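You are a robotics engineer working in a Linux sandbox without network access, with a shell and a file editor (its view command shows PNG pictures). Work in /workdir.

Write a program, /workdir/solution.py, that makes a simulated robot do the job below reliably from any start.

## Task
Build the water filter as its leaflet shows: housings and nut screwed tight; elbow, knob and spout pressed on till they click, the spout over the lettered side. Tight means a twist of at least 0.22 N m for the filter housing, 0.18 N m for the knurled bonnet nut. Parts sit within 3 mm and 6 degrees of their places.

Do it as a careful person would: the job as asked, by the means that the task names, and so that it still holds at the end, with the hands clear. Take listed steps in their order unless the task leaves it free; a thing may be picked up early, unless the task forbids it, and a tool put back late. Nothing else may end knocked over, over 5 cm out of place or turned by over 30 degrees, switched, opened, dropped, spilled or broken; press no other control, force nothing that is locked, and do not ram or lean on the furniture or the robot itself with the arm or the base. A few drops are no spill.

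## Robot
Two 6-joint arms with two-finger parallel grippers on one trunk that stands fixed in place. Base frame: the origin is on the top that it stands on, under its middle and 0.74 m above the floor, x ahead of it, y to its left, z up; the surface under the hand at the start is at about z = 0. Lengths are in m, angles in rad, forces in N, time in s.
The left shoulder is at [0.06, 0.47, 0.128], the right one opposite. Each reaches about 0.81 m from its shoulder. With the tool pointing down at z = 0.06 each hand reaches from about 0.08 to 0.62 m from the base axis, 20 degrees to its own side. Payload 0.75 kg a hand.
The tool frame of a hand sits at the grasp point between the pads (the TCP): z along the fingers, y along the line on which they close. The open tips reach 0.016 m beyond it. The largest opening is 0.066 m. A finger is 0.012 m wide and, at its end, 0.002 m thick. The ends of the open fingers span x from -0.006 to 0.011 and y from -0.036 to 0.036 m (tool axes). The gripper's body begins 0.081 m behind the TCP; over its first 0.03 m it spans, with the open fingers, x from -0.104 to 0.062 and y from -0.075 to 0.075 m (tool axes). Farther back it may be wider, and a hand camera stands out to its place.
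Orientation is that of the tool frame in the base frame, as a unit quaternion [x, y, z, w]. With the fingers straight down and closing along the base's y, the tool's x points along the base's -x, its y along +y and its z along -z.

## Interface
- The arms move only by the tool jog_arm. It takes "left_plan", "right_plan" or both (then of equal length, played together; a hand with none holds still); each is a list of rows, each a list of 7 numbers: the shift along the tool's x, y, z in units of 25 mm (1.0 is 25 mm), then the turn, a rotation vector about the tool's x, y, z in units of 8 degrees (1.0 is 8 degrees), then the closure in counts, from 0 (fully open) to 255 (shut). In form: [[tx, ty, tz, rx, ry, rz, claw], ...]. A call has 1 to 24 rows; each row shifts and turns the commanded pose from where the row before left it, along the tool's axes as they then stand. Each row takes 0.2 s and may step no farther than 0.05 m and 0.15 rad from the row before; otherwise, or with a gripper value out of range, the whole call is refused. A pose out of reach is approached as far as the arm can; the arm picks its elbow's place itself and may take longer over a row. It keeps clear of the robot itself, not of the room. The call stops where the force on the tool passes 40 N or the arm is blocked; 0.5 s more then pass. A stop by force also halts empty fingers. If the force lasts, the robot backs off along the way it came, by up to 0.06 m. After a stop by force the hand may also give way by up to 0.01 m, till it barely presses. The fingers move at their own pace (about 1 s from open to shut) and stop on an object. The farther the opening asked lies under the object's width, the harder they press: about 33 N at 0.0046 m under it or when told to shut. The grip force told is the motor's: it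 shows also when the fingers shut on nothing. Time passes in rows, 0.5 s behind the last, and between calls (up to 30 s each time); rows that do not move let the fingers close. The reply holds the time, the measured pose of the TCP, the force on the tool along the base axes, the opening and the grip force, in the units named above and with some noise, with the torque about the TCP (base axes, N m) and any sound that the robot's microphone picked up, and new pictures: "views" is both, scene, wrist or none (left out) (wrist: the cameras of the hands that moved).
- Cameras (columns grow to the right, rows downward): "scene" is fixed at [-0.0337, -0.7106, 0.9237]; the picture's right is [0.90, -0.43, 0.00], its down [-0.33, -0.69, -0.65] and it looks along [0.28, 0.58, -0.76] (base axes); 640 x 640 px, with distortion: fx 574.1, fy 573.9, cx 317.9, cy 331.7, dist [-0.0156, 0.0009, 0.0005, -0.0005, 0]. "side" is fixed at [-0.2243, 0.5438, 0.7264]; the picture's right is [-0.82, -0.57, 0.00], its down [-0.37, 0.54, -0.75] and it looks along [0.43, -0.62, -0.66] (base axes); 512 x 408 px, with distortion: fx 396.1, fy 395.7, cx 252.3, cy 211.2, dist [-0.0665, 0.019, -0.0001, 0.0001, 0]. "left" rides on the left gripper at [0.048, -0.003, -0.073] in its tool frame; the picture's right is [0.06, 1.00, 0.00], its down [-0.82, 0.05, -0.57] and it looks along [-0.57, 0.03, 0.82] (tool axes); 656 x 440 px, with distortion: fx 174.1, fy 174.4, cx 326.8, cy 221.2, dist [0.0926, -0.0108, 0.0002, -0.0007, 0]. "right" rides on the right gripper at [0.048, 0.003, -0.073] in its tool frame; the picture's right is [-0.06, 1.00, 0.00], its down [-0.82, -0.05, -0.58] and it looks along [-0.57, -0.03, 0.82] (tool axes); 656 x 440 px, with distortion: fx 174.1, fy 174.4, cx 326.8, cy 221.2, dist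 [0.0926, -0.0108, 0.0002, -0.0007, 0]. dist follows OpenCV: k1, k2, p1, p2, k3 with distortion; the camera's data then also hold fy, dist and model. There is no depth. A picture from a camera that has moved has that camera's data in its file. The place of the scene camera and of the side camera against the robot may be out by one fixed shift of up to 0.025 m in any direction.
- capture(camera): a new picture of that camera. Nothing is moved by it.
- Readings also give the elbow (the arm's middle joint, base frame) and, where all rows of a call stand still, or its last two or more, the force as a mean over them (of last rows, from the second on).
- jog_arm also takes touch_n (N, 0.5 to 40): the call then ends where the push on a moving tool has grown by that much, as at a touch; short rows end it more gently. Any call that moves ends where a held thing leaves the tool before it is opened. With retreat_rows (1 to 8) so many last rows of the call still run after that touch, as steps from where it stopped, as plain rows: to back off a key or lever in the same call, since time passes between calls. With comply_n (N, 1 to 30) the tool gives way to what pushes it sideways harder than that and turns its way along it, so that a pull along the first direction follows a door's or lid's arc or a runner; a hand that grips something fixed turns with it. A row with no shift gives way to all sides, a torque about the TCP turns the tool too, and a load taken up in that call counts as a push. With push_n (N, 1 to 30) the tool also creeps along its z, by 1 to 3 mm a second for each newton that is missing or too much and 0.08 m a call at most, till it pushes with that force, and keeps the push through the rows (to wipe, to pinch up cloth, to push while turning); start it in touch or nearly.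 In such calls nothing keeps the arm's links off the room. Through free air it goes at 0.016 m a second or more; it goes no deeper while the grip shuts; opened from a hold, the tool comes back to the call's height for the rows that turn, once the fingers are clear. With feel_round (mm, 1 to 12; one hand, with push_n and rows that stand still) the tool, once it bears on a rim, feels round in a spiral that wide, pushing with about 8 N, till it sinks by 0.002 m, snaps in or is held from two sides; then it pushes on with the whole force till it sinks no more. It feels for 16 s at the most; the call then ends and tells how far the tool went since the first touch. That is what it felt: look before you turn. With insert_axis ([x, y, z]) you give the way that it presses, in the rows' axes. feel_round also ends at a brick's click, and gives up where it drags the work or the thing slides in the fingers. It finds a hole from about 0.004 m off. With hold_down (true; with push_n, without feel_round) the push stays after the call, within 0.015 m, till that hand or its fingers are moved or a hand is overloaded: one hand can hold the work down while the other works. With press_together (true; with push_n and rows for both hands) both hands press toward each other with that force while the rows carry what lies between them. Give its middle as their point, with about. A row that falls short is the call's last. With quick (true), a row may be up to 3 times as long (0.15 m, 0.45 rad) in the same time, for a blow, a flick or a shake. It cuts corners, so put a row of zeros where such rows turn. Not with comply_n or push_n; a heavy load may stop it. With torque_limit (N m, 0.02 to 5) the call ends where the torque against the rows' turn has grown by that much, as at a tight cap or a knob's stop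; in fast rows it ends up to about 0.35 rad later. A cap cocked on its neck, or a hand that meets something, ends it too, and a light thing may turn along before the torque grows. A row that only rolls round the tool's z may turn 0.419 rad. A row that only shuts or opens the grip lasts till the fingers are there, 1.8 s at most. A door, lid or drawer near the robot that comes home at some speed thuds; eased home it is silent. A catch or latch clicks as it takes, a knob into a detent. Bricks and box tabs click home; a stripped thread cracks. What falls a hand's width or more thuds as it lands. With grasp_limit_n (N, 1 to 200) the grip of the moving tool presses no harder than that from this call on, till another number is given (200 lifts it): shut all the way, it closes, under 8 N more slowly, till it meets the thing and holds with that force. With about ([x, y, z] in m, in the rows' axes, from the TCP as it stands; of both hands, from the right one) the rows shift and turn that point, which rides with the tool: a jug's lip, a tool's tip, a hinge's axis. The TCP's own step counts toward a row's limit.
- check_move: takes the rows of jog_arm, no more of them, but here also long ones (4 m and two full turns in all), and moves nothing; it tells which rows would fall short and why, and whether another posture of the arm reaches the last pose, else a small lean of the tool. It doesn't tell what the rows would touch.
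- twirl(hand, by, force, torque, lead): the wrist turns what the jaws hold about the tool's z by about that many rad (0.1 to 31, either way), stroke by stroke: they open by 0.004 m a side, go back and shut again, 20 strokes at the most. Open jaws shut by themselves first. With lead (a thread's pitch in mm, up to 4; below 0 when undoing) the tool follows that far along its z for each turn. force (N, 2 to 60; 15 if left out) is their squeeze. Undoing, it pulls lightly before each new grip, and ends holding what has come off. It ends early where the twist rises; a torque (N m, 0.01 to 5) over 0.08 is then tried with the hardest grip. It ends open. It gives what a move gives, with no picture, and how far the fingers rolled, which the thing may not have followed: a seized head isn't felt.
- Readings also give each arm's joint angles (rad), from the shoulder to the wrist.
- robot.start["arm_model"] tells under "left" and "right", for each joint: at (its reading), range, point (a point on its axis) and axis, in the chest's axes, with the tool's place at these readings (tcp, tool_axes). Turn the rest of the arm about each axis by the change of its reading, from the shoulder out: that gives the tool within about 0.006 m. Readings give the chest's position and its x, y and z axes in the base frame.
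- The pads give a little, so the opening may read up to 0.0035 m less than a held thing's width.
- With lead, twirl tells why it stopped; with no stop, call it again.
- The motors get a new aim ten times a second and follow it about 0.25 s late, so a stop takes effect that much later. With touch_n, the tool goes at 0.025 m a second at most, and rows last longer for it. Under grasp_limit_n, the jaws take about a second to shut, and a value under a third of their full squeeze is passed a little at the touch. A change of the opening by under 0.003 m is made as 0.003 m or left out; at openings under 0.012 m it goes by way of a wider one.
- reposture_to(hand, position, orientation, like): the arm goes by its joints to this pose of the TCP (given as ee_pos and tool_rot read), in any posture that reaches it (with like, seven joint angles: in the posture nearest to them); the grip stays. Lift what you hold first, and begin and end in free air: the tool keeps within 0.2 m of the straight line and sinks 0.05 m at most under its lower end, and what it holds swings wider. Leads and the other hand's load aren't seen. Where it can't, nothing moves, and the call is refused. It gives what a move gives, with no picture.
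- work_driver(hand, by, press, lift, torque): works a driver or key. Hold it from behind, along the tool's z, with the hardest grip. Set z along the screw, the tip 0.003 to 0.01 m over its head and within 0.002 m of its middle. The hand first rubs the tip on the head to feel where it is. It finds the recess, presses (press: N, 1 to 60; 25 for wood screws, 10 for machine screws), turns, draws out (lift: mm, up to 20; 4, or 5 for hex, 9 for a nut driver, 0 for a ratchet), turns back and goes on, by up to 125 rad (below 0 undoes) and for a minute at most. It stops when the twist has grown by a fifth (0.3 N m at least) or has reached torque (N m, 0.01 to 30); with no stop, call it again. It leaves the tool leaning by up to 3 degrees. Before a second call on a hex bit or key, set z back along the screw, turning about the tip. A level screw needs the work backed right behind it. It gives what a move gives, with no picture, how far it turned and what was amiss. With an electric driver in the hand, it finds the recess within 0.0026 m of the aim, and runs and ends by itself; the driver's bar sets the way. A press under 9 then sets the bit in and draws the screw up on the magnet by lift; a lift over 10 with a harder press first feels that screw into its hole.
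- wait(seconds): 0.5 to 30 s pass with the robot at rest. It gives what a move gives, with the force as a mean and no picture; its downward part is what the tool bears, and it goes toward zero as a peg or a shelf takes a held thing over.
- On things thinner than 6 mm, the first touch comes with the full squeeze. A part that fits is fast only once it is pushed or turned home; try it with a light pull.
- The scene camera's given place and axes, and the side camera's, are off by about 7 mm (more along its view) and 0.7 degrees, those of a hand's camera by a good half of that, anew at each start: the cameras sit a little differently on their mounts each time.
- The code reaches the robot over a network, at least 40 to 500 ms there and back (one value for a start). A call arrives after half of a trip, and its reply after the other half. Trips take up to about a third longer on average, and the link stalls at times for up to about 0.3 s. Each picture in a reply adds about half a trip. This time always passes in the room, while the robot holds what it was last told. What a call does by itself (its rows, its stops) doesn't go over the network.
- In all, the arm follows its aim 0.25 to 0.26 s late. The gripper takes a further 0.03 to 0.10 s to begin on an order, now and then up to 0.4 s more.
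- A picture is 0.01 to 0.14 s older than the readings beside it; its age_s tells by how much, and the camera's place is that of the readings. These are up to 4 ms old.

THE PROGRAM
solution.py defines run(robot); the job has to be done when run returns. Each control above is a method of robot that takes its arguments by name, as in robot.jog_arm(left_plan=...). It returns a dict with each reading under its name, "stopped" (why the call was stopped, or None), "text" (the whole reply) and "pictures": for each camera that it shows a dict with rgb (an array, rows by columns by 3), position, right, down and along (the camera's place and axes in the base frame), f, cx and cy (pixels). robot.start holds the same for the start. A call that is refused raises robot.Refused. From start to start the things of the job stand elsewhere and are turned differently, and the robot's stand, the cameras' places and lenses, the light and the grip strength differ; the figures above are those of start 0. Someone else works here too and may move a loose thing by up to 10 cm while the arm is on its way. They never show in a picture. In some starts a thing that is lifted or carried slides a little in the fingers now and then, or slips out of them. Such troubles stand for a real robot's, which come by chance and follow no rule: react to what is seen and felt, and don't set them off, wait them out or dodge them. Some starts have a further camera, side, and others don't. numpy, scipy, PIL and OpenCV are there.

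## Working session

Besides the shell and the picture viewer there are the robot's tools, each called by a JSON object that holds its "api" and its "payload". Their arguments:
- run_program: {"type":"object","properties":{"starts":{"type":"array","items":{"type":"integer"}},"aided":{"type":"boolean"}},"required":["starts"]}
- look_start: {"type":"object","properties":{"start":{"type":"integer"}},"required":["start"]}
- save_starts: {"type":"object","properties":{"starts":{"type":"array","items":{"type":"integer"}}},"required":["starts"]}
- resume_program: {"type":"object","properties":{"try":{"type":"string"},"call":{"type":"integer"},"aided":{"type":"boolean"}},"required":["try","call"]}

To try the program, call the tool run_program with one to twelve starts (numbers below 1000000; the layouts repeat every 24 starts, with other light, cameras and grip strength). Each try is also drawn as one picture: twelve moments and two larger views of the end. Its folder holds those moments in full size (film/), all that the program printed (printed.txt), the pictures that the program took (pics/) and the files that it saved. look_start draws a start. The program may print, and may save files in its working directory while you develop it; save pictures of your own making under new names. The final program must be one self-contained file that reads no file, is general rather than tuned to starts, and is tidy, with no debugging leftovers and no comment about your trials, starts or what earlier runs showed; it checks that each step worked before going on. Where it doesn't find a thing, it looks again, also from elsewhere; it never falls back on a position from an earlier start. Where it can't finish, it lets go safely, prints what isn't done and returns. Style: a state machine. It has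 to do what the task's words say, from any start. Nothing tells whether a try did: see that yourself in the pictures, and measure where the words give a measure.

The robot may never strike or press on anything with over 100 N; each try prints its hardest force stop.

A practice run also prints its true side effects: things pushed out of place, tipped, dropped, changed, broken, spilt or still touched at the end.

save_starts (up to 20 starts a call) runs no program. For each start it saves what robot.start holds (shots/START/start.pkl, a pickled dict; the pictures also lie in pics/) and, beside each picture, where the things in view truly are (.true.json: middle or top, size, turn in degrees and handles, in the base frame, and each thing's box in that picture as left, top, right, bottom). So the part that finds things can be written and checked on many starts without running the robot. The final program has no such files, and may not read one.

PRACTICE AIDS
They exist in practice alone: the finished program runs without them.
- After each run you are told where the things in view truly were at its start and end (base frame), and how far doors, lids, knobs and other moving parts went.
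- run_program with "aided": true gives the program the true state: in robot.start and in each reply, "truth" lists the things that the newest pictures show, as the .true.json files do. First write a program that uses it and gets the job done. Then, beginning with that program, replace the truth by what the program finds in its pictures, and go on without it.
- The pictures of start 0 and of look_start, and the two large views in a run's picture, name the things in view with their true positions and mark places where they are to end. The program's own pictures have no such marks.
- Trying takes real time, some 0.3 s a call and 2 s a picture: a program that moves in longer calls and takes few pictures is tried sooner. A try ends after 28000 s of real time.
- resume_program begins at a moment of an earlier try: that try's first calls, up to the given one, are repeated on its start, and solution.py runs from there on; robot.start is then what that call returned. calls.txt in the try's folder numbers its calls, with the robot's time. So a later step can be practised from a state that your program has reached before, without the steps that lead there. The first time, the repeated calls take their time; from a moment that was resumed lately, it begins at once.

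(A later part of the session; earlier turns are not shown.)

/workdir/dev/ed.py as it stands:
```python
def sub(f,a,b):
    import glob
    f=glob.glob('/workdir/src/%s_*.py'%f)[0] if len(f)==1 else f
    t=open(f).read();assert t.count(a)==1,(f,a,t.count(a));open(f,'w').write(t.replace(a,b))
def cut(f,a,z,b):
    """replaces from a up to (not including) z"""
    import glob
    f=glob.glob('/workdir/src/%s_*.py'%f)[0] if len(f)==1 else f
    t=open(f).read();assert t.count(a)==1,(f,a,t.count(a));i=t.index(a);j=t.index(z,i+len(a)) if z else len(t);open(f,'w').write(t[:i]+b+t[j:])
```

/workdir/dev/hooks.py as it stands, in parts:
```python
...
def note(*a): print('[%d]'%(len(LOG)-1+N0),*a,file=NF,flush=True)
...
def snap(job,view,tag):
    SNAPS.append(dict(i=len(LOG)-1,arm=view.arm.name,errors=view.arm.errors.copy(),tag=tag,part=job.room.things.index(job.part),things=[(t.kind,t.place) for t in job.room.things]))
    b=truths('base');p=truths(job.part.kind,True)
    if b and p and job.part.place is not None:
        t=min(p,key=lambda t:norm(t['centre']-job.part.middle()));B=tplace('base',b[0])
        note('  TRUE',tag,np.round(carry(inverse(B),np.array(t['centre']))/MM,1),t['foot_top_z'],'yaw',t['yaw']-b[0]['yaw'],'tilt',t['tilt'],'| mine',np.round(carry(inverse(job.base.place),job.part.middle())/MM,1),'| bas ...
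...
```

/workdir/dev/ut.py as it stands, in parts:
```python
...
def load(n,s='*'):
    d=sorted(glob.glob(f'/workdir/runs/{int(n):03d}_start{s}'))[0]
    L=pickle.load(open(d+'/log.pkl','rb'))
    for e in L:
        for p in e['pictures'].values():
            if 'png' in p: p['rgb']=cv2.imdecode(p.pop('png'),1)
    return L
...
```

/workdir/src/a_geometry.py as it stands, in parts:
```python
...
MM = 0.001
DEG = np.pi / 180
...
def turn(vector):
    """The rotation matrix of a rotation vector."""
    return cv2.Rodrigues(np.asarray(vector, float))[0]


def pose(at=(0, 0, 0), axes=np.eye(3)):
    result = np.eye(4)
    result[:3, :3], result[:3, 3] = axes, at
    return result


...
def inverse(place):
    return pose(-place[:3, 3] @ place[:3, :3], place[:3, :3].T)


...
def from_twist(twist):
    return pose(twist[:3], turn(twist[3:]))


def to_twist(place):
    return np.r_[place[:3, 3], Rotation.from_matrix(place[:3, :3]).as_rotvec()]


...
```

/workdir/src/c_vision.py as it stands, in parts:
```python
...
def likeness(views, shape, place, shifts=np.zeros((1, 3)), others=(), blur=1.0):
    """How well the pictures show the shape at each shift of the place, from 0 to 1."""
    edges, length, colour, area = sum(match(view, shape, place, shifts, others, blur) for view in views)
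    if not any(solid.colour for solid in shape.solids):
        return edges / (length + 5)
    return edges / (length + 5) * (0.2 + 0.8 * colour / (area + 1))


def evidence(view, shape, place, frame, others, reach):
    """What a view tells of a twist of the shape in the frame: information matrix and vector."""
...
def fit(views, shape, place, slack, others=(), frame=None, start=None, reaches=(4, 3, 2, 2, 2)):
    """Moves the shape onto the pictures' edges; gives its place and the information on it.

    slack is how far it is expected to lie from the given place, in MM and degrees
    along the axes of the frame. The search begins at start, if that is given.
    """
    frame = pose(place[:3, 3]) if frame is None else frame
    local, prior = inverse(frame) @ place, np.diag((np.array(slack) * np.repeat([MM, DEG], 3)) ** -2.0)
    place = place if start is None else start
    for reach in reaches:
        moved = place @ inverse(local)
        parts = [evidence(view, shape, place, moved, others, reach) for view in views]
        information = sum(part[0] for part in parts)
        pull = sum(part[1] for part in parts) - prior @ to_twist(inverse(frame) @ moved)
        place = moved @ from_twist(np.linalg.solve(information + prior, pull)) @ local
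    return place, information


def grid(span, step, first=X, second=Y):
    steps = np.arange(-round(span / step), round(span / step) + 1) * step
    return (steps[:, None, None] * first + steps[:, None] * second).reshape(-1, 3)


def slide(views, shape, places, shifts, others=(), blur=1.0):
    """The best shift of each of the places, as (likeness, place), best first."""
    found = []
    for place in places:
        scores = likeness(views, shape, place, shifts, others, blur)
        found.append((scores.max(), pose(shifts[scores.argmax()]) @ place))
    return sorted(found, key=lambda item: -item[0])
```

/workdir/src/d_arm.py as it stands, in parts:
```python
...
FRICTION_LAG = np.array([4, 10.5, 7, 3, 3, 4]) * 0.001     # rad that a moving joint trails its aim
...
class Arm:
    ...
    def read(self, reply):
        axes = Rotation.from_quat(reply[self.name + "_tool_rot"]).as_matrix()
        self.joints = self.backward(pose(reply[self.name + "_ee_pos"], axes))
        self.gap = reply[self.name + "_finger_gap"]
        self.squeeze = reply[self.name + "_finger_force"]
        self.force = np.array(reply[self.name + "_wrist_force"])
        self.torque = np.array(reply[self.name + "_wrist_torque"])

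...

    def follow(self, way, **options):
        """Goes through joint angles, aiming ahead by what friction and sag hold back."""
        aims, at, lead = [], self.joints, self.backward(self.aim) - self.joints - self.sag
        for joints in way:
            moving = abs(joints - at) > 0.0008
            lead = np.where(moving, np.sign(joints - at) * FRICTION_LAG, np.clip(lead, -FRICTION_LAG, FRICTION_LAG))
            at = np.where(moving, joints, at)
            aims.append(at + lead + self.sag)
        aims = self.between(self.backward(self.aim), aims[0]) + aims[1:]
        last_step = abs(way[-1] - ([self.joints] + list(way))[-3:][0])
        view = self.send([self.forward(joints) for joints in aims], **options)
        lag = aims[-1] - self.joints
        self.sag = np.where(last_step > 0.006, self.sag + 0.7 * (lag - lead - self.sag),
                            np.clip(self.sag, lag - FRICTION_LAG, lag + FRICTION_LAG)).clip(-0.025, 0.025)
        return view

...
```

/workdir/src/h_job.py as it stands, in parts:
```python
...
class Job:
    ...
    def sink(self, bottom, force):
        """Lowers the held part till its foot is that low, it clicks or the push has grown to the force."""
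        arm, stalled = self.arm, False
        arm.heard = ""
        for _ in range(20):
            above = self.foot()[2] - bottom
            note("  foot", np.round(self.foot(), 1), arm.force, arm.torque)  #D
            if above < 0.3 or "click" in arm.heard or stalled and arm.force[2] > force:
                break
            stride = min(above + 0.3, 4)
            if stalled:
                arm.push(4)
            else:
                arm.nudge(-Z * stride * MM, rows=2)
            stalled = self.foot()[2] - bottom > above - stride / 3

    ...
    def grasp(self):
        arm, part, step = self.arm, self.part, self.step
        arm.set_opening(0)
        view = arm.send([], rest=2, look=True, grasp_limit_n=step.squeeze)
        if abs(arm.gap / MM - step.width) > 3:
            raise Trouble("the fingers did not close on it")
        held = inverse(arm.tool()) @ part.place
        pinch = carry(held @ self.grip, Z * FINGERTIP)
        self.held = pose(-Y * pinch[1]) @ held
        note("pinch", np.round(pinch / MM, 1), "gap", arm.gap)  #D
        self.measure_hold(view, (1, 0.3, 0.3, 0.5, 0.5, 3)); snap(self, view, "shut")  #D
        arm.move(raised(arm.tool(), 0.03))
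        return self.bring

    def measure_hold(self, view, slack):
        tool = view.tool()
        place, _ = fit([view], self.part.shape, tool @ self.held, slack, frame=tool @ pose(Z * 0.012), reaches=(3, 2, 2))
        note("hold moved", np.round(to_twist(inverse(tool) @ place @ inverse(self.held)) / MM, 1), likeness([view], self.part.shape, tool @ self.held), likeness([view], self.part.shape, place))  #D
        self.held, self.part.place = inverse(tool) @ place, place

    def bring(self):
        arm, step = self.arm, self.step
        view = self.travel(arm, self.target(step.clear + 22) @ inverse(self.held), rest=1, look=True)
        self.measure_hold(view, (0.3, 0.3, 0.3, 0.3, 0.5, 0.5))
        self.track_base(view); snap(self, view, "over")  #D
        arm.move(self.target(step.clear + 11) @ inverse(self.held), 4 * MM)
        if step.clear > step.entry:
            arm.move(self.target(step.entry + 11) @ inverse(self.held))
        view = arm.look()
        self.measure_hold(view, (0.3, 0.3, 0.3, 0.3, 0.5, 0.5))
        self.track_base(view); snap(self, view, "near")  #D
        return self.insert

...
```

```bash
cd /workdir && cat dev/hooks.py dev/lib.py dev/sn.py dev/res.py dev/ed.py build.py dev/_resume.py; cut -c1-220 runs/011_start2/notes.txt | head -80
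```

```text
# ======== development hooks
import pickle,time,traceback,base64,zlib
np.set_printoptions(suppress=True,linewidth=200,precision=3)
LOG=[];SNAPS=[];CHECK={};NF=None;T0=time.time();N0=0
NAMES={'base':'filter base','rack':'fittings rack','check valve':'green check valve','elbow':'inlet elbow','gasket':'red gasket','sediment cartridge':'pleated sediment cartridge','carbon cartridge':'carbon cartridge','stopper':'cartridge stopper','housing':'filter housing','valve core':'brass valve core','bonnet nut':'knurled bonnet nut','knob':'blue tap knob','collar':'spout collar','spout':'gooseneck spout'}
def note(*a): print('[%d]'%(len(LOG)-1+N0),*a,file=NF,flush=True)
def log(tag,r):
    d={k:v for k,v in r.items() if k!='pictures'};d['pictures']={c:dict(p) for c,p in r.get('pictures',{}).items()}
    for p in d['pictures'].values(): p['png']=cv2.imencode('.png',p.pop('rgb'))[1]
    d['tag']=tag;LOG.append(d)
    extra=[l for l in r['text'].splitlines() if not l.startswith(('t:','left_','right_','chest','left joints','right joints'))] if tag!='start' else []
    if extra: note('SAID',' | '.join(extra)[:300])
class Proxy:
    def __init__(s,robot): s.robot=robot;s.start=robot.start;s.Refused=robot.Refused;log('start',s.start)
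    def __getattr__(s,n):
        def f(**k):
            r=getattr(s.robot,n)(**k);log(n,r);LOG[-1]['args']=k;return r
        return f
def truths(kind,last=False):
    out=[]
    for e in LOG[::-1]:
        for t in e.get('truth') or []:
            if t['name']==NAMES[kind] and all(norm(np.subtract(t['centre'],o['centre']))>.02 for o in out): out.append(t)
        if last and e['pictures']: break
    return out
def tplace(kind,t):
    off={'elbow':[7.5,0,0],'spout':[0,20.5,0]}.get(kind,[0,0,0])
    return pose([*t['centre'][:2],t['foot_top_z'][0]])@spun(t['yaw']*DEG)@pose(np.array(off)*MM)
def truth_place(job,kind): return tplace(kind,truths(kind)[0])
def truth_survey(job):
    used={};d=job.base.place@inverse(truth_place(job,'base'));d=pose((job.base.place-truth_place(job,'base'))[:3,3])
    for p in job.loose:
        k=used[p.kind]=used.get(p.kind,-1)+1;p.place=d@tplace(p.kind,truths(p.kind)[k])
    s=[p.place for p in job.loose if p.kind=='stopper'];job.rack.place=s[0].copy();job.rack.place[:3,3]=(s[0]+s[1])[:3,3]/2*[1,1,0]
def snap(job,view,tag):
    SNAPS.append(dict(i=len(LOG)-1,arm=view.arm.name,errors=view.arm.errors.copy(),tag=tag,part=job.room.things.index(job.part),things=[(t.kind,t.place) for t in job.room.things]))
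    b=truths('base');p=truths(job.part.kind,True)
    if b and p and job.part.place is not None:
        t=min(p,key=lambda t:norm(t['centre']-job.part.middle()));B=tplace('base',b[0])
        note('  TRUE',tag,np.round(carry(inverse(B),np.array(t['centre']))/MM,1),t['foot_top_z'],'yaw',t['yaw']-b[0]['yaw'],'tilt',t['tilt'],'| mine',np.round(carry(inverse(job.base.place),job.part.middle())/MM,1),'| base',b[0]['centre'][:2],b[0]['yaw'])
def freeze(job):
    T=job.room.things
    def enc(v):
        if isinstance(v,Thing): return ('T',T.index(v))
        if isinstance(v,Arm): return ('A',job.arms.index(v))
        if isinstance(v,Step): return ('S',STEPS.index(v))
        if isinstance(v,View): return ('V',None)
        if isinstance(v,list): return ('L',[enc(x) for x in v if not isinstance(x,View)])
        if isinstance(v,dict): return ('D',[(enc(a),enc(b)) for a,b in v.items()])
        return ('V',copy.deepcopy(v))
    return dict(job={k:enc(v) for k,v in vars(job).items() if k not in('room','robot')},floor=job.room.floor,places=[t.place for t in T],arms=[{k:enc(v) for k,v in vars(a).items() if k not in('robot','heard')} for a in job.arms])
def thaw(job,c):
    T=job.room.things
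    def dec(e):
        k,v=e
        return T[v] if k=='T' else job.arms[v] if k=='A' else STEPS[v] if k=='S' else [dec(x) for x in v] if k=='L' else {dec(a):dec(b) for a,b in v} if k=='D' else v
    for k,v in c['job'].items(): setattr(job,k,dec(v))
    for t,p in zip(T,c['places']): t.place=p
    for a,d in zip(job.arms,c['arms']): vars(a).update({k:dec(v) for k,v in d.items()})
    job.room.floor=c['floor'];return getattr(job,c['state'])
class Halt(BaseException): pass
def halt(job,name): return False
def checkpoint(job,state):
    CHECK[len(LOG)-1+N0]=dict(freeze(job),state=state.__name__);note('==',state.__name__,job.step.kind if job.step else '','t',LOG[-1].get('t'),'real',round(time.time()-T0))
    if halt(job,state.__name__): raise Halt
RESUME=None
def main(job,state): job.run(state)
def run(robot):
    global NF,N0
    NF=open('notes.txt','w');job=Job(Proxy(robot));state=None
    try:
        if RESUME: N0,c=pickle.loads(zlib.decompress(base64.b64decode(RESUME)));state=thaw(job,c)
        main(job,state)
    except Halt: pass
    except Exception: note(traceback.format_exc());print(traceback.format_exc()[-400:])
    finally: pickle.dump(LOG,open('log.pkl','wb'));pickle.dump(dict(snaps=SNAPS,check=CHECK),open('snaps.pkl','wb'))
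import sys,glob,types,time
from ut import *
for _f in sorted(glob.glob('/workdir/src/?_*.py')): exec(compile(open(_f).read(),_f,'exec'))
def note(*a): print(*a)
def mkarms(e): r=types.SimpleNamespace(start=e);return {n:Arm(r,n) for n in('left','right')}
def mkview(e,arm): arm.read(e);return View(e['pictures'][arm.name],arm)
def overlay(v,things,s=2,crop=None,others=(),mask=True,gamma=1):
    im=(255*(v.rgb/255.)**gamma).astype(np.uint8)
    if mask: im[cv2.morphologyEx(v.free,cv2.MORPH_GRADIENT,np.ones((2,2)))>0]=(255,255,0)
    im=cv2.resize(im,None,fx=s,fy=s,interpolation=cv2.INTER_CUBIC);c=None
    for k,t in enumerate(things):
        px=trace(v,t.shape,t.place,[o for o in others if o is not t])[1]
        if c is None and len(px): c=(px.min(0)+px.max(0))/2
        for u in px[(abs(px)<2000).all(1)]: cv2.circle(im,tuple(np.round((u+.5)*s*16-8).astype(int)),16,[(255,0,0),(0,255,0),(255,0,255),(0,255,255)][k%4],-1,cv2.LINE_AA,4)
    if crop: im=cv2.getRectSubPix(im,(crop,crop),tuple(map(float,np.clip(c,0,[655,439])*s)))
    return im
"""python sn.py RUN START 'regex of kind+tag' [scale crop cols]"""
from lib import *
import re
d=glob.glob(f'/workdir/runs/{int(sys.argv[1]):03d}_start{sys.argv[2]}')[0];L=load(sys.argv[1],sys.argv[2]);A=mkarms(L[0]);ims=[]
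s,crop,cols=(list(map(int,sys.argv[4:]))+[2,256,6][len(sys.argv)-4:])
for n in pickle.load(open(d+'/snaps.pkl','rb'))['snaps']:
    T=[Thing(*t) for t in n['things']];p=T[n['part']];name=p.kind+' '+n['tag']
    if not re.search(sys.argv[3],name+' #%d'%n['i']):continue
    a=A[n['arm']];a.errors=n['errors'];v=mkview(L[n['i']],a)
    ims.append(lab(overlay(v,[t for t in(p,T[2]) if t.place is not None],s,crop,[t for t in T if t.place is not None],mask=False,gamma=.8),name[-18:]+' %d'%n['i']))
sheet(ims,min(cols,len(ims)))
"""python dev/res.py RUN START CALL [state] -> dev/_resume.py"""
import sys,glob,pickle,zlib,base64
d=glob.glob(f'/workdir/runs/{int(sys.argv[1]):03d}_start{sys.argv[2]}')[0];n=int(sys.argv[3]);c=pickle.load(open(d+'/snaps.pkl','rb'))['check'][n]
if len(sys.argv)>4:c['state']=sys.argv[4]
open('/workdir/dev/_resume.py','w').write('RESUME=%r\n'%base64.b64encode(zlib.compress(pickle.dumps((n,c)))));print(d,c['state'])
def sub(f,a,b):
    import glob
    f=glob.glob('/workdir/src/%s_*.py'%f)[0] if len(f)==1 else f
    t=open(f).read();assert t.count(a)==1,(f,a,t.count(a));open(f,'w').write(t.replace(a,b))
def cut(f,a,z,b):
    """replaces from a up to (not including) z"""
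    import glob
    f=glob.glob('/workdir/src/%s_*.py'%f)[0] if len(f)==1 else f
    t=open(f).read();assert t.count(a)==1,(f,a,t.count(a));i=t.index(a);j=t.index(z,i+len(a)) if z else len(t);open(f,'w').write(t[:i]+b+t[j:])
"""python build.py [final | dev [extra.py]]: joins src/*.py into solution.py; lines ending in #D are for development only."""
import sys,glob,re
def text(dev):
    t='\n\n'.join(open(f).read().strip('\n')+'\n' for f in sorted(glob.glob('/workdir/src/?_*.py')))
    if not dev: t=''.join(l for l in t.splitlines(True) if not l.rstrip().endswith('#D'))
    return t
if __name__=='__main__':
    dev=sys.argv[1]!='final';t=text(dev)
    if dev: t+='\n\n'+open('/workdir/dev/hooks.py').read()+''.join('\n'+open(f).read() for f in sys.argv[2:])
    open('/workdir/solution.py','w').write(t);compile(t,'solution.py','exec');print(len(t.splitlines()),'lines')
RESUME=b'eJzVWHlYE9cWJxLCIi6AuGBFURaNGyibmHqxIEuhgKgUAYshmTBBkkASRFCQp0JAY+XBKNYFBHerYEVUFL0ggm2F6nMpCgUURXAjuKFVhDczyeBnNej7lD/e/b78vsw5Z879ze/cczM3SfSNq4dqkMPLMwEbL9eMEIVhxBc6WyyQYHKaN7YIv6LNxrw0UjCU4UVLwZAUTE4PY0sQ3D0f8+pHXIrZnCUY2t9LE7/QihSJcCdKx+/ETVophINBojaJOiTqkqhHYn8S9UkcQOJAEgeROJhEAxINVfNLRVyRcgo5bR5G0ELHElRw1CSRTqIWiQwStUnUIVGXRD0S+5OoT+IAEgcqJ2Hw+FIpwsUf0xVXAZ8czymnBWDyocIYQVTclFCOSIxMEcRESvlssZgdh8n1Q8UIRySUSMUxHCmWiWtBRmJybSFXGZKJC5mMudDCMBnmj433onnRSapOci2uNC4KIW7qx3PE0lKVfk05jYX5+Ph8240PErw0pFhYmkuSsUV9amNFMcuILF879NuPnpXzilg6XVeX3bMsg/2UdmDQ1ABKZOdZnuUVdTkDT7GU5U5izXg+cd7TQadYzQMEj46HFpVQ8YWmyQ/mnsgGGr2OdoDhNFKwFIxNlHwpH4mVkPUgiiORIlGEjjTiIootlmLKdSDXxFeVahXJ6eFiPh5lj85AWYQm6Kx3FXHDn3HYV/+Sr1utANohQ6Zb7sktkUn6J5o4VcI2W5sKeGM+ON8w2GIVO7dExQle9SzRla9ZxlpmX5t/s5vRE0+xVuWDRpaCXX9ycz/xGeV0FInkfoTquKHjp2MBCtBsdGL+RgYKN3rV8/o3/wb9RjRHCkdHg8sFjP3LQzlQ/xmD096tgHMe2MUlvUKBxra6TeEO44DxtrRfPfF4Y92p+9vXcmHYBrE0M0ABFz/ZmPHYc8cnU5VE8YUEVQc5Q8JhR7LF+IpCXd5dU6j7+yvKRYfKhZfQH//EyLV4eCeLMXfKIWdERbI5iITYEnqTgqLUO+W31L90HCHF/zO/gTpBT71p60F2cCV/crcCAH0tV7qxM5y0W7diz5ZyMFwx4dAofAnVj9fpYGmsBw7MSfdGM6JgNW+Fhq9mPlxy52npjU4R3DL4yqvA5tnAeapBoQLPY7W4MyHI3gZ+Lr9UVVdR3Und2ZYeiNkrLgKqy1L/0X1B+68P92HUqpn/y+mXp9LtBIPUEWZ20Un9zO8zI14HlwMDlW6zlDqCtIlK/dbMu1ctcykEw0yVut29ReoIXFX6WZSM2ZPR+Wk7Y2/8/BJSrzn6c6A8tuGPv/G8L2qjc00nuYDo+DduzD3lwCrtVNkDvL5u364U7fyOAzfMmU93ZwuhSXprlRmjEPBN6p6H/CCEUivTyugYF1g5aK7jYzyPh7npwwuc/M/ml87ILEtIvwSMoYd7fWtbT776p1eLlxw4SNkhFUf5HV13WbZ8f0nN/O3gpKd+v4mylD7jd2iElr5R/FG1/GYlbbOWelWo5fcqMaJEm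pn62fxK4j3WcMfdgRN2GtuxG1p78nHNozfL35wDKjuk4ij/M8kWrUe2VWr59c7r0/l1Ept+dyP82TuwNf7Yg568kW608jWm14DKDqk4yh9YELcgvur3Puenbn95JmPvWzD7ktr9pXQQWHk08rra/WXG0V+XnslZ+9n1VcfvuUFbTVmw+v3v2TfiIy05dX3Ob95mh9jJ+nWAVzPZOk7jUU++Xa9+m+FypoayQyqO8g/zxdZ8/7j0vfm7yHWg+GL1Xe5nLr3cvwFqWwl8R85+2JN31ehLJ6/T6oDKDqk4yp/ueKoodHt1n6+/uUpdIPoP/aYUeGStZB8GKjuk4ij/Afso2eK0y33++yaurLafdqEKDJT5mOlNeVuXPwIWdjq2XKHskIqj/AobGpy+vPI9fl+6vqs2Nbet/7sGBl7Iikv4+a1+/YqM3Obc+xOo7JCKo/ymv6euO5ZV8x6/7i/ML85zxcuSoCboJjNemGh/vydv3u15yIG8rUBlh1Qc5fcuKz8aUlPR5/zU7S+perotK/6uVru/vDyafFIwoFHt+uvc//jyd2FJn7S/IKgm/pZP/hMgZAvw07y9nB6J8KTK8x2fS1jIY5yOBBXFRHIR8QfPR5rJ5CMNP0EeKvPBkHz3W/FDGlRUSqlTCwMRi0ViyQdTGCpTpAs2lmSILNkgJtaPxrQQAJR9f8bhpf4wADG7f21zOjTO6qgt7sRgmtOAi187bIBNsRN/qRjuDh7PMl+0o2004CXkF1o3S+CdOS4T3pTwYNXe7BZstA8EPoVOVfcXwtYXuwSrs8bAjMa9Iwx9fYF4AG0CRBdBXvEq4+V3reHMlMwfZRPj4VPsbHJeyrQe6hEivlD6YeoMJXXr0OWOvM6gatjetnd0pnsjtJ3UWtok0nBeOy1i3u1aFgiid9jovH4JQp41vrZe9ZxKrRnOJg7I7uBw8+LZaQ7euElbEh2DIPGE+j3HMuL8zROJOUivFVDGDneuriIGvXTLT8QwdqYeQyoS46l7TbGcrB7+/hKy4ezz8VXghOqfAooumy/4yCFZs+zBzFmBiXCax9SYmk4FyNHbXVDG2wrCdZyvGoz7D0i19/f1xztpfnJyXsCKlaA5+uCMi+OS4cgCsfPW17VgaOl5i3+vT4Y2+i+GmvlvBY57HVxyOxVwdXu25xgTdW9O765sgqmEHd5rwUISZd2lWsFAj2nU4oeuhN5dm3RmnlsH8urDi3/pCIBhWXZ2VqMyYIwli3OLlgSpwzcnkh37bmli8BZC7+HdoyXmh6NE+6APUXvy2I1/bfsfega+2zNoR2/NUmO4+UzhIBkEFq/j3K09gGHro8Styd8Aj7tY8ZCbOWDlvlj/JTNl8GT16bhKy+1ggdWIK6dbokDp7hbtoAIJOH562uLjhU6wrOAvD64VAuebHbzOtUKhZ4OrDeMrO3AjIK9Vtn8MyLrlhMj9feGYMxZLPKQeoDvrlBETCQVJN8ZazDV3gBcWBVsdXDdNJRDa1ZvoDqGH9BcFdgBBbbCtwd0mUJTY5ZVe8QQcOnnpSEUI/lpEK+jH7XwCRkqK3AC/SpUzgkHT0CCaJP3ChB+yR+riFh2lxRlMJwdu0SMt6qXmkUPPWVk1W2fljVdUUkcYfuR2oh1CNlyGejU7o77WOw6VjbKGYmii5va3fRFt2T7w4oSdIPBcEtP+pQLycp80193eBAJ0OjJMjpUDf9t9ZoE2Cpi8xNV8O3MHFJaZvrLwqAKO1oKLo/46Ali3RrwZy6yC+9yKXj46nw2HNF6li6Yr4OW6bJ8m5slP7IuIsWqIUhUa7Ot7X3YNwONT2dd+jFoF/W7YXkupCINF+Y942luE4G4CwzDlp3XQLgcyUbMEKi1TVQ/RTaopELmWRMqWIvi+wxdKELEUi0nBpvwXqS1BKg=='
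[73] == insert elbow t 168.2 real 121
[73]   creep [-2.3  0.8 -3.1]
[74]   creep [ 0.9 -0.5 -2.3]
[75]   creep [ 1.1 -0.3 -0.2]
[76]   creep [-0.2 -0.7 -0.3]
[77]   creep [-0.3 -0.8 -0.3]
[78]   creep [-0.3  0.8  1.7]
[78]   foot [ 0.9  0.3 54.3] [ 1.5 13.  -3.8] [ 0.24 -0.15 -0.02]
[79]   foot [ 1.4  0.1 52.5] [ 3.1 15.   1.7] [-0.32 -0.09  0.02]
[80]   foot [ 0.9  0.  50.7] [ 2.4 14.   1.4] [-0.3  -0.06 -0.01]
[81]   foot [ 0.7  0.1 48.3] [1.5 8.8 3.8] [-0.34  0.02 -0.01]
[82]   foot [ 0.5 -0.1 46.8] [0.4 7.9 3.8] [-0.41  0.1  -0.02]
[83]   foot [-0.3 -0.1 45.1] [ 2.4 12.2  8.5] [-0.36  0.08  0.  ]
[84]   foot [-1.2  0.2 44.7] [1.2 8.1 9.8] [-0.42  0.05  0.03]
[85]   foot [-1.4  0.1 44.7] [ 1.4  7.9 14.5] [-0.36 -0.04  0.  ]
[86]   foot [-1.3  0.1 44.7] [ 0.9  9.9 17.8] [-0.31  0.2   0.  ]
[87]   foot [-1.4  0.1 44.7] [ 1.3  7.4 19.5] [-0.27  0.    0.01]
[88]   foot [-1.3  0.1 44.6] [-0.7 -6.3 20.1] [ 0.38  0.17 -0.04]
[89] SAID heard: snap
[89]   foot [-1.2 -0.  43.3] [-1.7 -4.6 21. ] [ 0.38 -0.02 -0.05]
[90]   foot [-0.   0.1 39.5] [ 0.   8.3 25.8] [-0.16 -0.04  0.02]
[91]   foot [-0.   0.1 39.4] [ 3.3 15.  31.2] [-0.19 -0.03 -0.04]
[91]   end [-0.   0.1 39.4] [ 3.3 15.  31.2] [-0.19 -0.03 -0.04]
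[92]   TRUE in [-141.     0.5   61. ] [0.043, 0.078] yaw -1.0 tilt 0 | mine [-141.4    0.3   57.1] | base [0.151, -0.059] -89.0
[92] == release elbow t 189.8 real 147
[95] base moved [-0.1 -0.1  0.2 -1.3 -0.3 -0.4] [0.539]
[95]   TRUE after [-141.     0.5   61. ] [0.043, 0.078] yaw -1.0 tilt 0 | mine [-141.7    0.    60.5] | base [0.151, -0.059] -89.0
[95] == choose elbow t 195.5 real 154
[95] == plan gasket t 195.5 real 154
[95] PLAN gasket left 8.2 lean 0 yaws -75 -29
[95] travel 25 margin 6 ends [32. 58.]
[97] == approach gasket t 204.7 real 163
[97] travel 11 margin 0 ends [58. 26.]
[98] part moved [ 0.4  0.8  0.1 -0.4 -0.6  0. ] [0.677]
[98]   TRUE hover [-315.7  -92.5   14. ] [0.011, 0.016] yaw 14.0 tilt 0 | mine [-315.1  -91.9   12.5] | base [0.151, -0.059] -89.0
[100]   creep [ 0.5 -1.6 -8.2]
[101]   creep [-0.3 -0.2 -3.9]
[102]   creep [-0.5 -0.8 -0.3]
[103] part moved [ 0.2  0.1  0.1 -0.4 -0.4  0. ] [0.65]
[103]   TRUE at [-315.7  -92.5   14. ] [0.011, 0.016] yaw 14.0 tilt 0 | mine [-314.9  -91.8   12.6] | base [0.151, -0.059] -89.0
[103] == grasp gasket t 214.3 real 171
[104] pinch [-1.1 -0.1 14.4] gap 0.0042
[104] hold moved [-0.1 -0.1  0.  -2.8  5.2 -1. ] [0.307] [0.308]
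[104]   TRUE shut [-318.7  -92.5   14. ] [0.012, 0.017] yaw 8.0 tilt 0 | mine [-314.9  -91.8   12.5] | base [0.151, -0.059] -89.0
[105] == bring gasket t 219.3 real 177
[105] travel 15 margin 2 ends [36. 19.]
[106] hold moved [ 0.  -0.1  0.1 -0.2  4.   1.2] [0.231] [0.24]
[106] base moved [ 0.4  1.  -0.2  0.7 -3.6 -0.5] [0.568]
[106]   TRUE over [-77.   -1.7  70. ] [0.067, 0.073] yaw 54.0 tilt 1 | mine [-75.3   0.7  70.9] | base [0.151, -0.059] -89.0
[109] hold moved [ 0.1 -0.   0.   0.5  4.8  2.5] [0.277] [0.296]
[109] base moved [ 0.3 -0.   0.5  0.4 -0.4  0.3] [0.616]
[109]   TRUE near [-78.1  -2.6  57. ] [0.054, 0.06] yaw 54.0 tilt 1 | mine [-76.7  -1.   56.9] | base [0.151, -0.059] -89.0
[109] == insert gasket t 227.0 real 188
[109]   creep [ 1.  -0.7 -8.4]
[110]   creep [ 0.4  0.3 -4.8]
[111]   creep [ 0.   0.8 -1. ]
[112]   creep [-0.5  0.3  0.1]
[113]   creep [-0.  -0.9  1.4]
[113]   foot [-0.9  0.  44.6] [ 1.5 -5.4  4.4] [0.2  0.1  0.02]
[114]   foot [-0.5  0.1 44.6] [ 0.7 -3.2  4.2] [0.28 0.12 0.01]
[115]   foot [-0.6 -0.3 43.8] [ 0.3 -2.7  7.7] [0.15 0.12 0.05]
[115]   end [-0.6 -0.3 43.8] [ 0.3 -2.7  7.7] [0.15 0.12 0.05]
[116]   TRUE in [-78.1  -2.6  46. ] [0.043, 0.05] yaw 53.0 tilt 1 | mine [-76.6  -0.3  46.3] | base [0.151, -0.059] -89.0
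[116] == release gasket t 235.0 real 199
[119] base moved [-0.1  0.2  0.1 -1.7 -1.4  0.6] [0.656]
[119]   TRUE after [-77.   -0.7  40. ] [0.029, 0.05] yaw 52.0 tilt 14 | mine [-76.    0.   32.5] | base [0.151, -0.059] -89.0
[119] == choose gasket t 241.9 real 207
[119] == plan gasket t 241.9 real 207
[119] PLAN gasket left 8.3 lean 0 yaws -15 1
[119] == approach gasket t 241.9 real 209
[119] travel 10 margin 7 ends [21. 30.]
[120] part moved [-4.3 -8.9 -0.1  0.1 -0.9  0. ] [0.726]
[120]   TRUE hover [-228.4  -80.    14. ] [0.012, 0.017] yaw 8.0 tilt 0 | mine [-228.5  -80.8   14.4] | base [0.151, -0.059] -89.0
[122]   creep [-1.2 -0.7 -9.6]
[123]   creep [-1.4 -0.8 -5.8]
[124]   creep [-0.3  0.4 -1.6]
[125]   creep [ 0.2 -0.1 -0.3]
[126] part moved [ 0.3 -0.1 -0.   0.1 -0.9  0. ] [0.616]
[126]   TRUE at [-228.4  -80.    14. ] [0.012, 0.017] yaw 8.0 tilt 0 | mine [-228.2  -80.8   14.4] | base [0.151, -0.059] -89.0
[126] == grasp gasket t 254.8 real 220
```

```bash
cd /workdir && cut -c1-200 runs/011_start2/notes.txt | sed -n 80,200p | grep -v creep | head -70; ls runs/011_start2 runs/011_start2/film
```

```text
[126] == grasp gasket t 254.8 real 220
[127] pinch [-0.5 -0.7 14.5] gap 0.0044
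[127] hold moved [-0.   0.   0.   2.6  1.3  1.3] [0.296] [0.303]
[127]   TRUE shut [-229.5  -83.    15. ] [0.01, 0.019] yaw 2.0 tilt 2 | mine [-228.9  -80.6   14.5] | base [0.151, -0.059] -89.0
[128] == bring gasket t 259.2 real 225
[128] travel 12 margin 1 ends [40. 20.]
[129] hold moved [ 0.  -0.1 -0.   1.2  1.5  1. ] [0.292] [0.313]
[129] base moved [-0.4  0.3  0.2  2.9 -1.   0. ] [0.649]
[129]   TRUE over [ 8.  -1.1 72. ] [0.068, 0.075] yaw 19.0 tilt 2 | mine [ 8.4  0.9 71.3] | base [0.151, -0.059] -89.0
[132] hold moved [-0.1 -0.1  0.   0.6  7.6  0.8] [0.302] [0.31]
[132] base moved [-0.1  0.1  0.1 -4.6 -0.1  0.3] [0.627]
[132]   TRUE near [ 8.9 -3.2 56. ] [0.052, 0.06] yaw 18.0 tilt 3 | mine [ 9.4 -1.8 56.2] | base [0.151, -0.059] -89.0
[132] == insert gasket t 266.7 real 236
[135]   foot [-1.2 -0.  43.6] [-1.9  8.3  1.1] [-0.03  0.09  0.05]
[135]   end [-1.2 -0.  43.6] [-1.9  8.3  1.1] [-0.03  0.09  0.05]
[136]   TRUE in [ 7.  -1.1 46. ] [0.042, 0.05] yaw 19.0 tilt 2 | mine [ 7.8 -0.  46.1] | base [0.151, -0.059] -89.0
[136] == release gasket t 271.3 real 242
[139] base moved [ 0.1 -0.4 -0.1 -0.6 -0.4  0.2] [0.681]
[139]   TRUE after [ 8.  -1.1 40. ] [0.029, 0.051] yaw 18.0 tilt 15 | mine [ 9.   0.  32.5] | base [0.151, -0.059] -89.0
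[139] == choose gasket t 278.1 real 251
[139] == plan sediment cartridge t 278.1 real 251
[139] PLAN sediment cartridge left -0.9 lean 0 yaws -69 1
[139] == approach sediment cartridge t 278.1 real 252
[139] travel 11 margin 9 ends [21. 33.]
[140] part moved [ 0.  -0.1 -0.2 -1.2  1.2  0. ] [0.657]
[140]   TRUE hover [-278.8   14.9   43. ] [0.0, 0.085] yaw -40.0 tilt 0 | mine [-278.8   13.5   42.9] | base [0.151, -0.059] -89.0
[145] part moved [-0.2 -0.1 -0.1  0.1  1.   0. ] [0.632]
[145]   TRUE at [-278.8   14.9   43. ] [0.0, 0.085] yaw -40.0 tilt 0 | mine [-279.    13.6   42.8] | base [0.151, -0.059] -89.0
[145] == grasp sediment cartridge t 289.3 real 260
[146] pinch [ 0.1 -0.1 16.2] gap 0.033
[146] hold moved [-0.1  0.1  0.   1.1  3.   2.1] [0.617] [0.623]
[146]   TRUE shut [-279.8   14.9   43. ] [0.0, 0.085] yaw -40.0 tilt 0 | mine [-279.1   13.8   42.7] | base [0.151, -0.059] -89.0
[147] == bring sediment cartridge t 293.3 real 265
[147] travel 17 margin 2 ends [27. 20.]
[148] hold moved [ 0.   0.  -0.   2.4 -6.2  0. ] [0.563] [0.574]
[148] base moved [ 0.6 -0.4  0.2  3.4  2.7  0.2] [0.684]
[148]   TRUE over [-75.   -0.7 115. ] [0.072, 0.157] yaw 31.0 tilt 0 | mine [-75.5  -0.8 114.4] | base [0.151, -0.059] -89.0
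[150] hold moved [-0.1  0.  -0.   1.  -0.3  0. ] [0.542] [0.547]
[150] base moved [-0.5  0.5 -0.1  0.9  1.1  0.2] [0.69]
[150]   TRUE near [-74.   -1.7 111. ] [0.069, 0.154] yaw 31.0 tilt 0 | mine [-74.9  -1.3 110.8] | base [0.151, -0.059] -89.0
[150] == insert sediment cartridge t 300.6 real 274
[152]   foot [-0.4  0.2 58.6] [ 1.4 -9.6  3.9] [0.24 0.12 0.04]
[153]   foot [-1.4  0.  54.8] [  2.1 -12.5   2.7] [ 0.27  0.11 -0.01]
[154]   foot [-0.4  0.5 53.3] [  1.2 -10.9   4.8] [ 0.22  0.03 -0.02]
[155]   foot [ 0.2  0.4 48.9] [ 1.7 -8.7  3.2] [0.19 0.03 0.01]
[156]   foot [-0.1  0.6 45.8] [ 1.4 -9.4  4. ] [0.19 0.03 0.01]
[157]   foot [ 0.1  0.4 43.9] [  1.3 -11.    8.5] [0.38 0.03 0.03]
[158]   foot [ 1.5  0.5 43.7] [ 1.1 -8.8 12.8] [ 0.4  -0.05 -0.01]
[158]   end [ 1.5  0.5 43.7] [ 1.1 -8.8 12.8] [ 0.4  -0.05 -0.01]
[159]   TRUE in [-76.    0.3  87. ] [0.044, 0.129] yaw 31.0 tilt 0 | mine [-76.2   0.6  86.2] | base [0.151, -0.059] -89.0
[159] == release sediment cartridge t 311.6 real 289
[162] base moved [-0.9  0.3 -0.7 -3.  -2.9  1.2] [0.46]
[162]   TRUE after [-76.    0.3  87. ] [0.044, 0.129] yaw 31.0 tilt 0 | mine [-88.5   1.7  88. ] | base [0.151, -0.059] -89.0
[162] == choose sediment cartridge t 317.9 real 296
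[162] == plan carbon cartridge t 317.9 real 296
[162] PLAN carbon cartridge left 1.0 lean -20 yaws -45 -46
[162] == approach carbon cartridge t 317.9 real 297
[162] travel 10 margin 7 ends [26. 33.]
[163] part moved [ 0.4  0.3 -0.1  0.9  0.2 -0. ] [0.506]
[163]   TRUE hover [-264.9  180.7   43. ] [0.0, 0.085] yaw -31.0 tilt 0 | mine [-284.8  182.2   43.9] | base [0.151, -0.059] -89.0
[168] part moved [ 0.1  0.3 -0.1  0.7  0.7  0. ] [0.516]
[168]   TRUE at [-264.9  180.7   43. ] [0.0, 0.085] yaw -31.0 tilt 0 | mine [-284.6  182.4   43.8] | base [0.151, -0.059] -89.0
[168] == grasp carbon cartridge t 328.9 real 307
[169] pinch [-2.2 -0.3 15.6] gap 0.032
[169] hold moved [-0.2 -0.  -0.   0.6 -1.5 -5.9] [0.511] [0.523]
[169]   TRUE shut [-264.9  180.7   43. ] [0.0, 0.085] yaw -31.0 tilt 0 | mine [-284.5  182.7   43.9] | base [0.151, -0.059] -89.0
[170] == bring carbon cartridge t 333.2 real 312
[170] travel 19 margin 2 ends [27. 25.]
[171] hold moved [ 0.   0.  -0.  -1.1 -0.1  1. ] [0.558] [0.558]
[171] base moved [-2.2  0.1 -1.4  0.8 -0.6  2.5] [0.058]
runs/011_start2:
calls.txt
film
film.png
log.pkl
notes.txt
pics
printed.txt
snaps.pkl
solution.py

runs/011_start2/film:
00_0s.png
01_21s.png
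02_45s.png
03_64s.png
04_110s.png
05_133s.png
06_151s.png
07_177s.png
08_214s.png
09_253s.png
10_298s.png
11_343s.png
```

```bash
cd /workdir/dev && export OMP_NUM_THREADS=1 OPENBLAS_NUM_THREADS=1 && python sn.py 11 2 'gasket' 2 320 5 && cat ut.py
```

```text
import pickle,cv2,numpy as np,glob
np.set_printoptions(suppress=True,precision=3,linewidth=170)
def load(n,s='*'):
    d=sorted(glob.glob(f'/workdir/runs/{int(n):03d}_start{s}'))[0]
    L=pickle.load(open(d+'/log.pkl','rb'))
    for e in L:
        for p in e['pictures'].values():
            if 'png' in p: p['rgb']=cv2.imdecode(p.pop('png'),1)
    return L
def sheet(ims,cols,path='/workdir/view/a.png',rgb=True,s=1):
    h=max(i.shape[0] for i in ims);w=max(i.shape[1] for i in ims);rows=-(-len(ims)//cols)
    o=np.zeros((h*rows,w*cols,3),np.uint8)
    for k,i in enumerate(ims):
        if i.ndim==2:i=np.dstack([i]*3)
        o[k//cols*h:k//cols*h+i.shape[0],k%cols*w:k%cols*w+i.shape[1]]=i
    if s!=1:o=cv2.resize(o,None,fx=s,fy=s,interpolation=cv2.INTER_CUBIC if s>1 else cv2.INTER_AREA)
    cv2.imwrite(path,o[:,:,::-1] if rgb else o)
def lab(im,t):
    im=np.ascontiguousarray(im).copy();cv2.putText(im,str(t),(3,16),0,.5,(0,0,0),3);cv2.putText(im,str(t),(3,16),0,.5,(255,255,0),1);return im
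```

View /workdir/view/a.png

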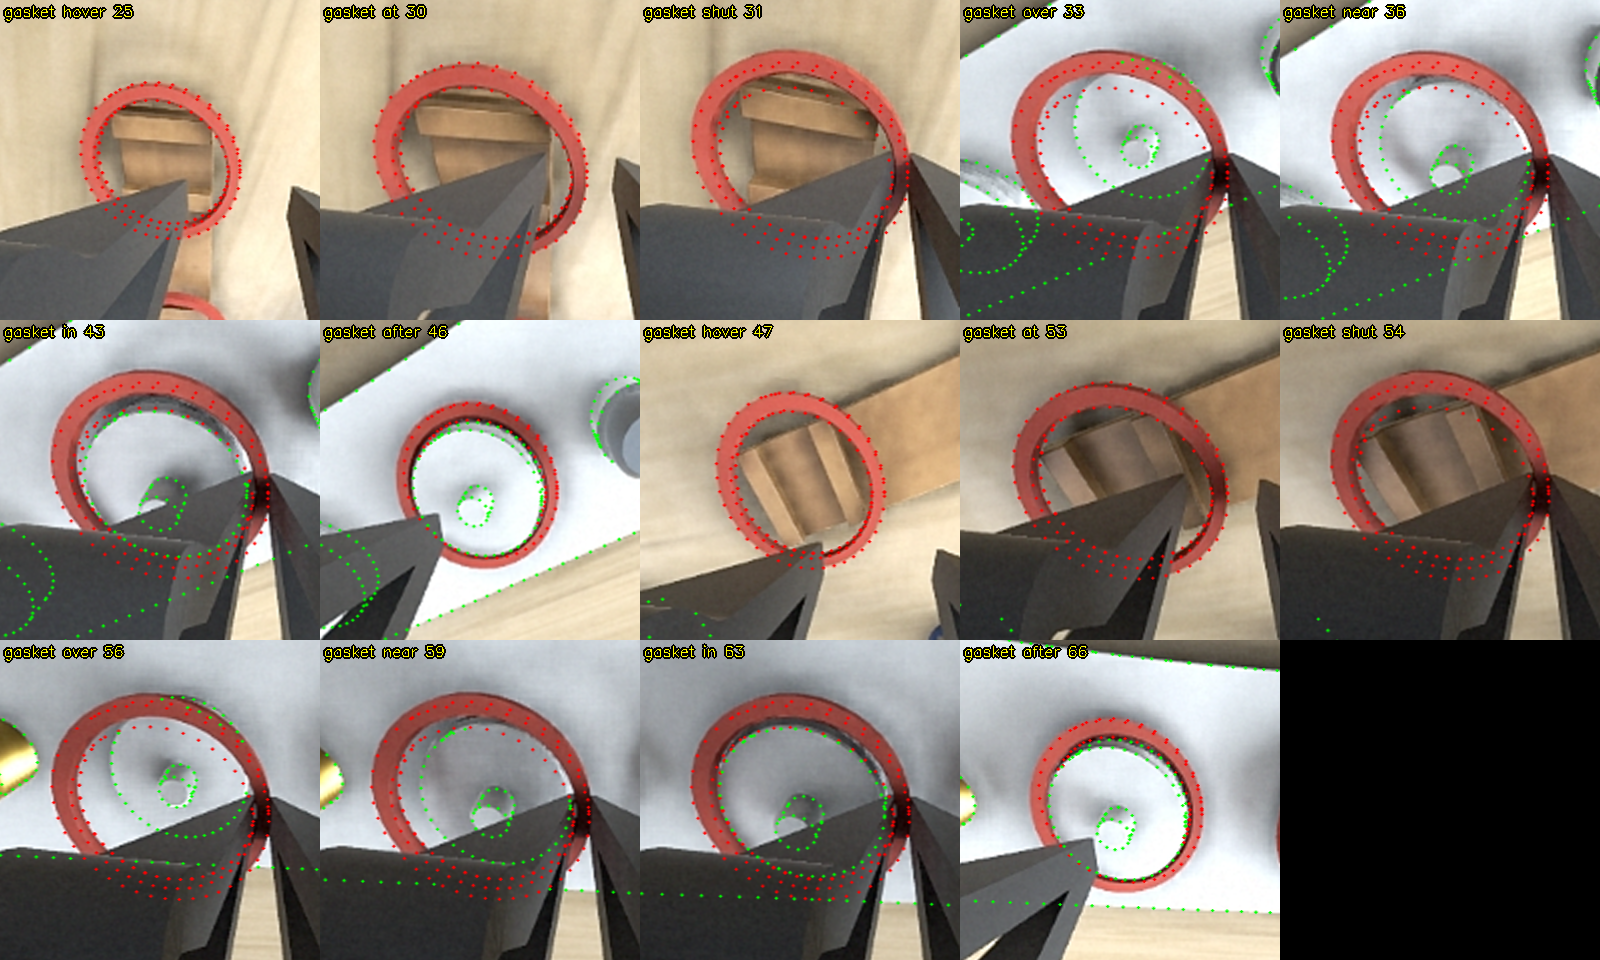

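View /workdir/runs/011_start2/film/11_343s.png

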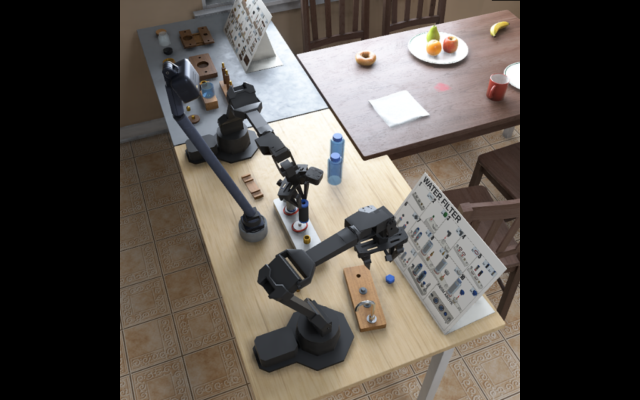

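```bash
cd /workdir/dev && export OMP_NUM_THREADS=1 OPENBLAS_NUM_THREADS=1 && python - <<'E'
from ut import *
L=load(11,2)
for e in L:
    if 'heard' in e['text']: print({k:v for k,v in e.items() if k not in('pictures','truth','args','text') and not k.startswith(('left','right'))});print(e['text'][-200:])
E
python - <<'E'
from ed import *
cut('c','''    frame = pose(place[:3, 3]) if frame is None else frame
''','def grid(','''    frame = pose(place[:3, 3]) if frame is None else frame
    local, prior = inverse(frame) @ place, np.diag((np.array(slack) * np.repeat([MM, DEG], 3)) ** -2.0)
    moved = frame if start is None else start @ inverse(local)
    for reach in reaches:
        parts = [evidence(view, shape, moved @ local, moved, others, reach) for view in views]
        information = sum(part[0] for part in parts)
        pull = sum(part[1] for part in parts) - prior @ to_twist(inverse(frame) @ moved)
        moved = moved @ from_twist(np.linalg.solve(information + prior, pull))
    return from_twist(to_twist(moved @ local)), information


''')
sub('d','''    def follow(self, way, **options):
''','''    def follow(self, way, touching=False, **options):
''')
sub('d','''        lag = aims[-1] - self.joints
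        self.sag = np.where(last_step > 0.006, self.sag + 0.7 * (lag - lead - self.sag),
                            np.clip(self.sag, lag - FRICTION_LAG, lag + FRICTION_LAG)).clip(-0.025, 0.025)
''','''        if not touching:
            lag = aims[-1] - self.joints
            self.sag = np.where(last_step > 0.006, self.sag + 0.7 * (lag - lead - self.sag),
                                np.clip(self.sag, lag - FRICTION_LAG, lag + FRICTION_LAG)).clip(-0.025, 0.025)
''')
sub('h','''"click" in arm.heard''','''"snap" in arm.heard''')
cut('h','''    def measure_hold(self''','''    def bring(''','''    def measure_hold(self, view):
        """Sees how the part sits in the fingers; a slide is believed only where it shows clearly."""
        tool, shape = view.tool(), self.part.shape
        place, pinch = tool @ self.held, tool @ pose(Z * 0.012)
        kept, _ = fit([view], shape, place, (0.5, 0.3, 0.3, 0.5, 0.7, 1.5), frame=pinch, reaches=(3, 2, 2))
        swings = [Y * a * DEG for a in range(-20, 21, 5)]
        if self.step.wall:
            swings = [swing + Z * a * DEG for swing in swings for a in range(-12, 13, 3)]
        guesses = [pinch @ pose(axes=turn(swing)) @ inverse(pinch) @ place for swing in swings]
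        starts = slide([view], shape, guesses, grid((2 if self.step.wall else 8) * MM, MM, tool[:3, 0], tool[:3, 2]))
        slid = [fit([view], shape, place, (3, 0.4, 4, 1, 8, 6 if self.step.wall else 1.5), frame=pinch, start=start)[0]
                for _, start in starts[:3]]
        scores = [likeness([view], shape, each)[0] for each in [kept] + slid]
        best = slid[np.argmax(scores[1:])] if max(scores) > scores[0] * 1.1 + 0.02 else kept
        note("hold", "kept" if best is kept else "SLID", np.round(to_twist(inverse(pinch) @ best @ inverse(place) @ pinch) / np.repeat([MM, DEG], 3), 1), np.round(scores, 2), "gap", view.gap)  #D
        self.held, self.part.place = inverse(tool) @ best, best

''')
sub('h','''        self.measure_hold(view, (1, 0.3, 0.3, 0.5, 0.5, 3)); snap(self, view, "shut")  #D
''','''        self.measure_hold(view)
        snap(self, view, "shut")  #D
''')
t=open('/workdir/src/h_job.py').read().replace('self.measure_hold(view, (0.3, 0.3, 0.3, 0.3, 0.5, 0.5))','self.measure_hold(view)')
import re
t=re.sub(r'( +)(self\.track_base\(view\)); (snap.*#D)',r'\1\2\n\1\3',t)
open('/workdir/src/h_job.py','w').write(t)
sub('/workdir/dev/hooks.py','''job.rack.place[:3,3]=(s[0]+s[1])[:3,3]/2*[1,1,0]''','''job.rack.place[:3,3]=(s[0]+s[1])[:3,3]/2*[1,1,0];job.rack.place=job.rack.place@pose(-X*.01)''')
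E
cd /workdir && cat > dev/_x.py <<'E'
def halt(job,name): return name=='release' and job.step.kind=='housing'
E
python build.py dev dev/_x.py
```

```text
{'stopped': None, 't': 186.5, 'chest position': [-0.0002, 0.0, 0.1281], 'chest axes': [[1.0, 0.0, 0.0001], [0.0, 1.0, 0.0], [-0.0001, 0.0, 1.0]], 'heard': 'snap', 'tag': 'jog_arm'}
2569, 0.3439]
right joints allow a turn about the tool's z of: [3.142, -2.793]
chest position: [-0.0002, 0.0, 0.1281]
chest axes: [[1.0, 0.0, 0.0001], [0.0, 1.0, 0.0], [-0.0001, 0.0, 1.0]]
heard: snap
1262 lines
```

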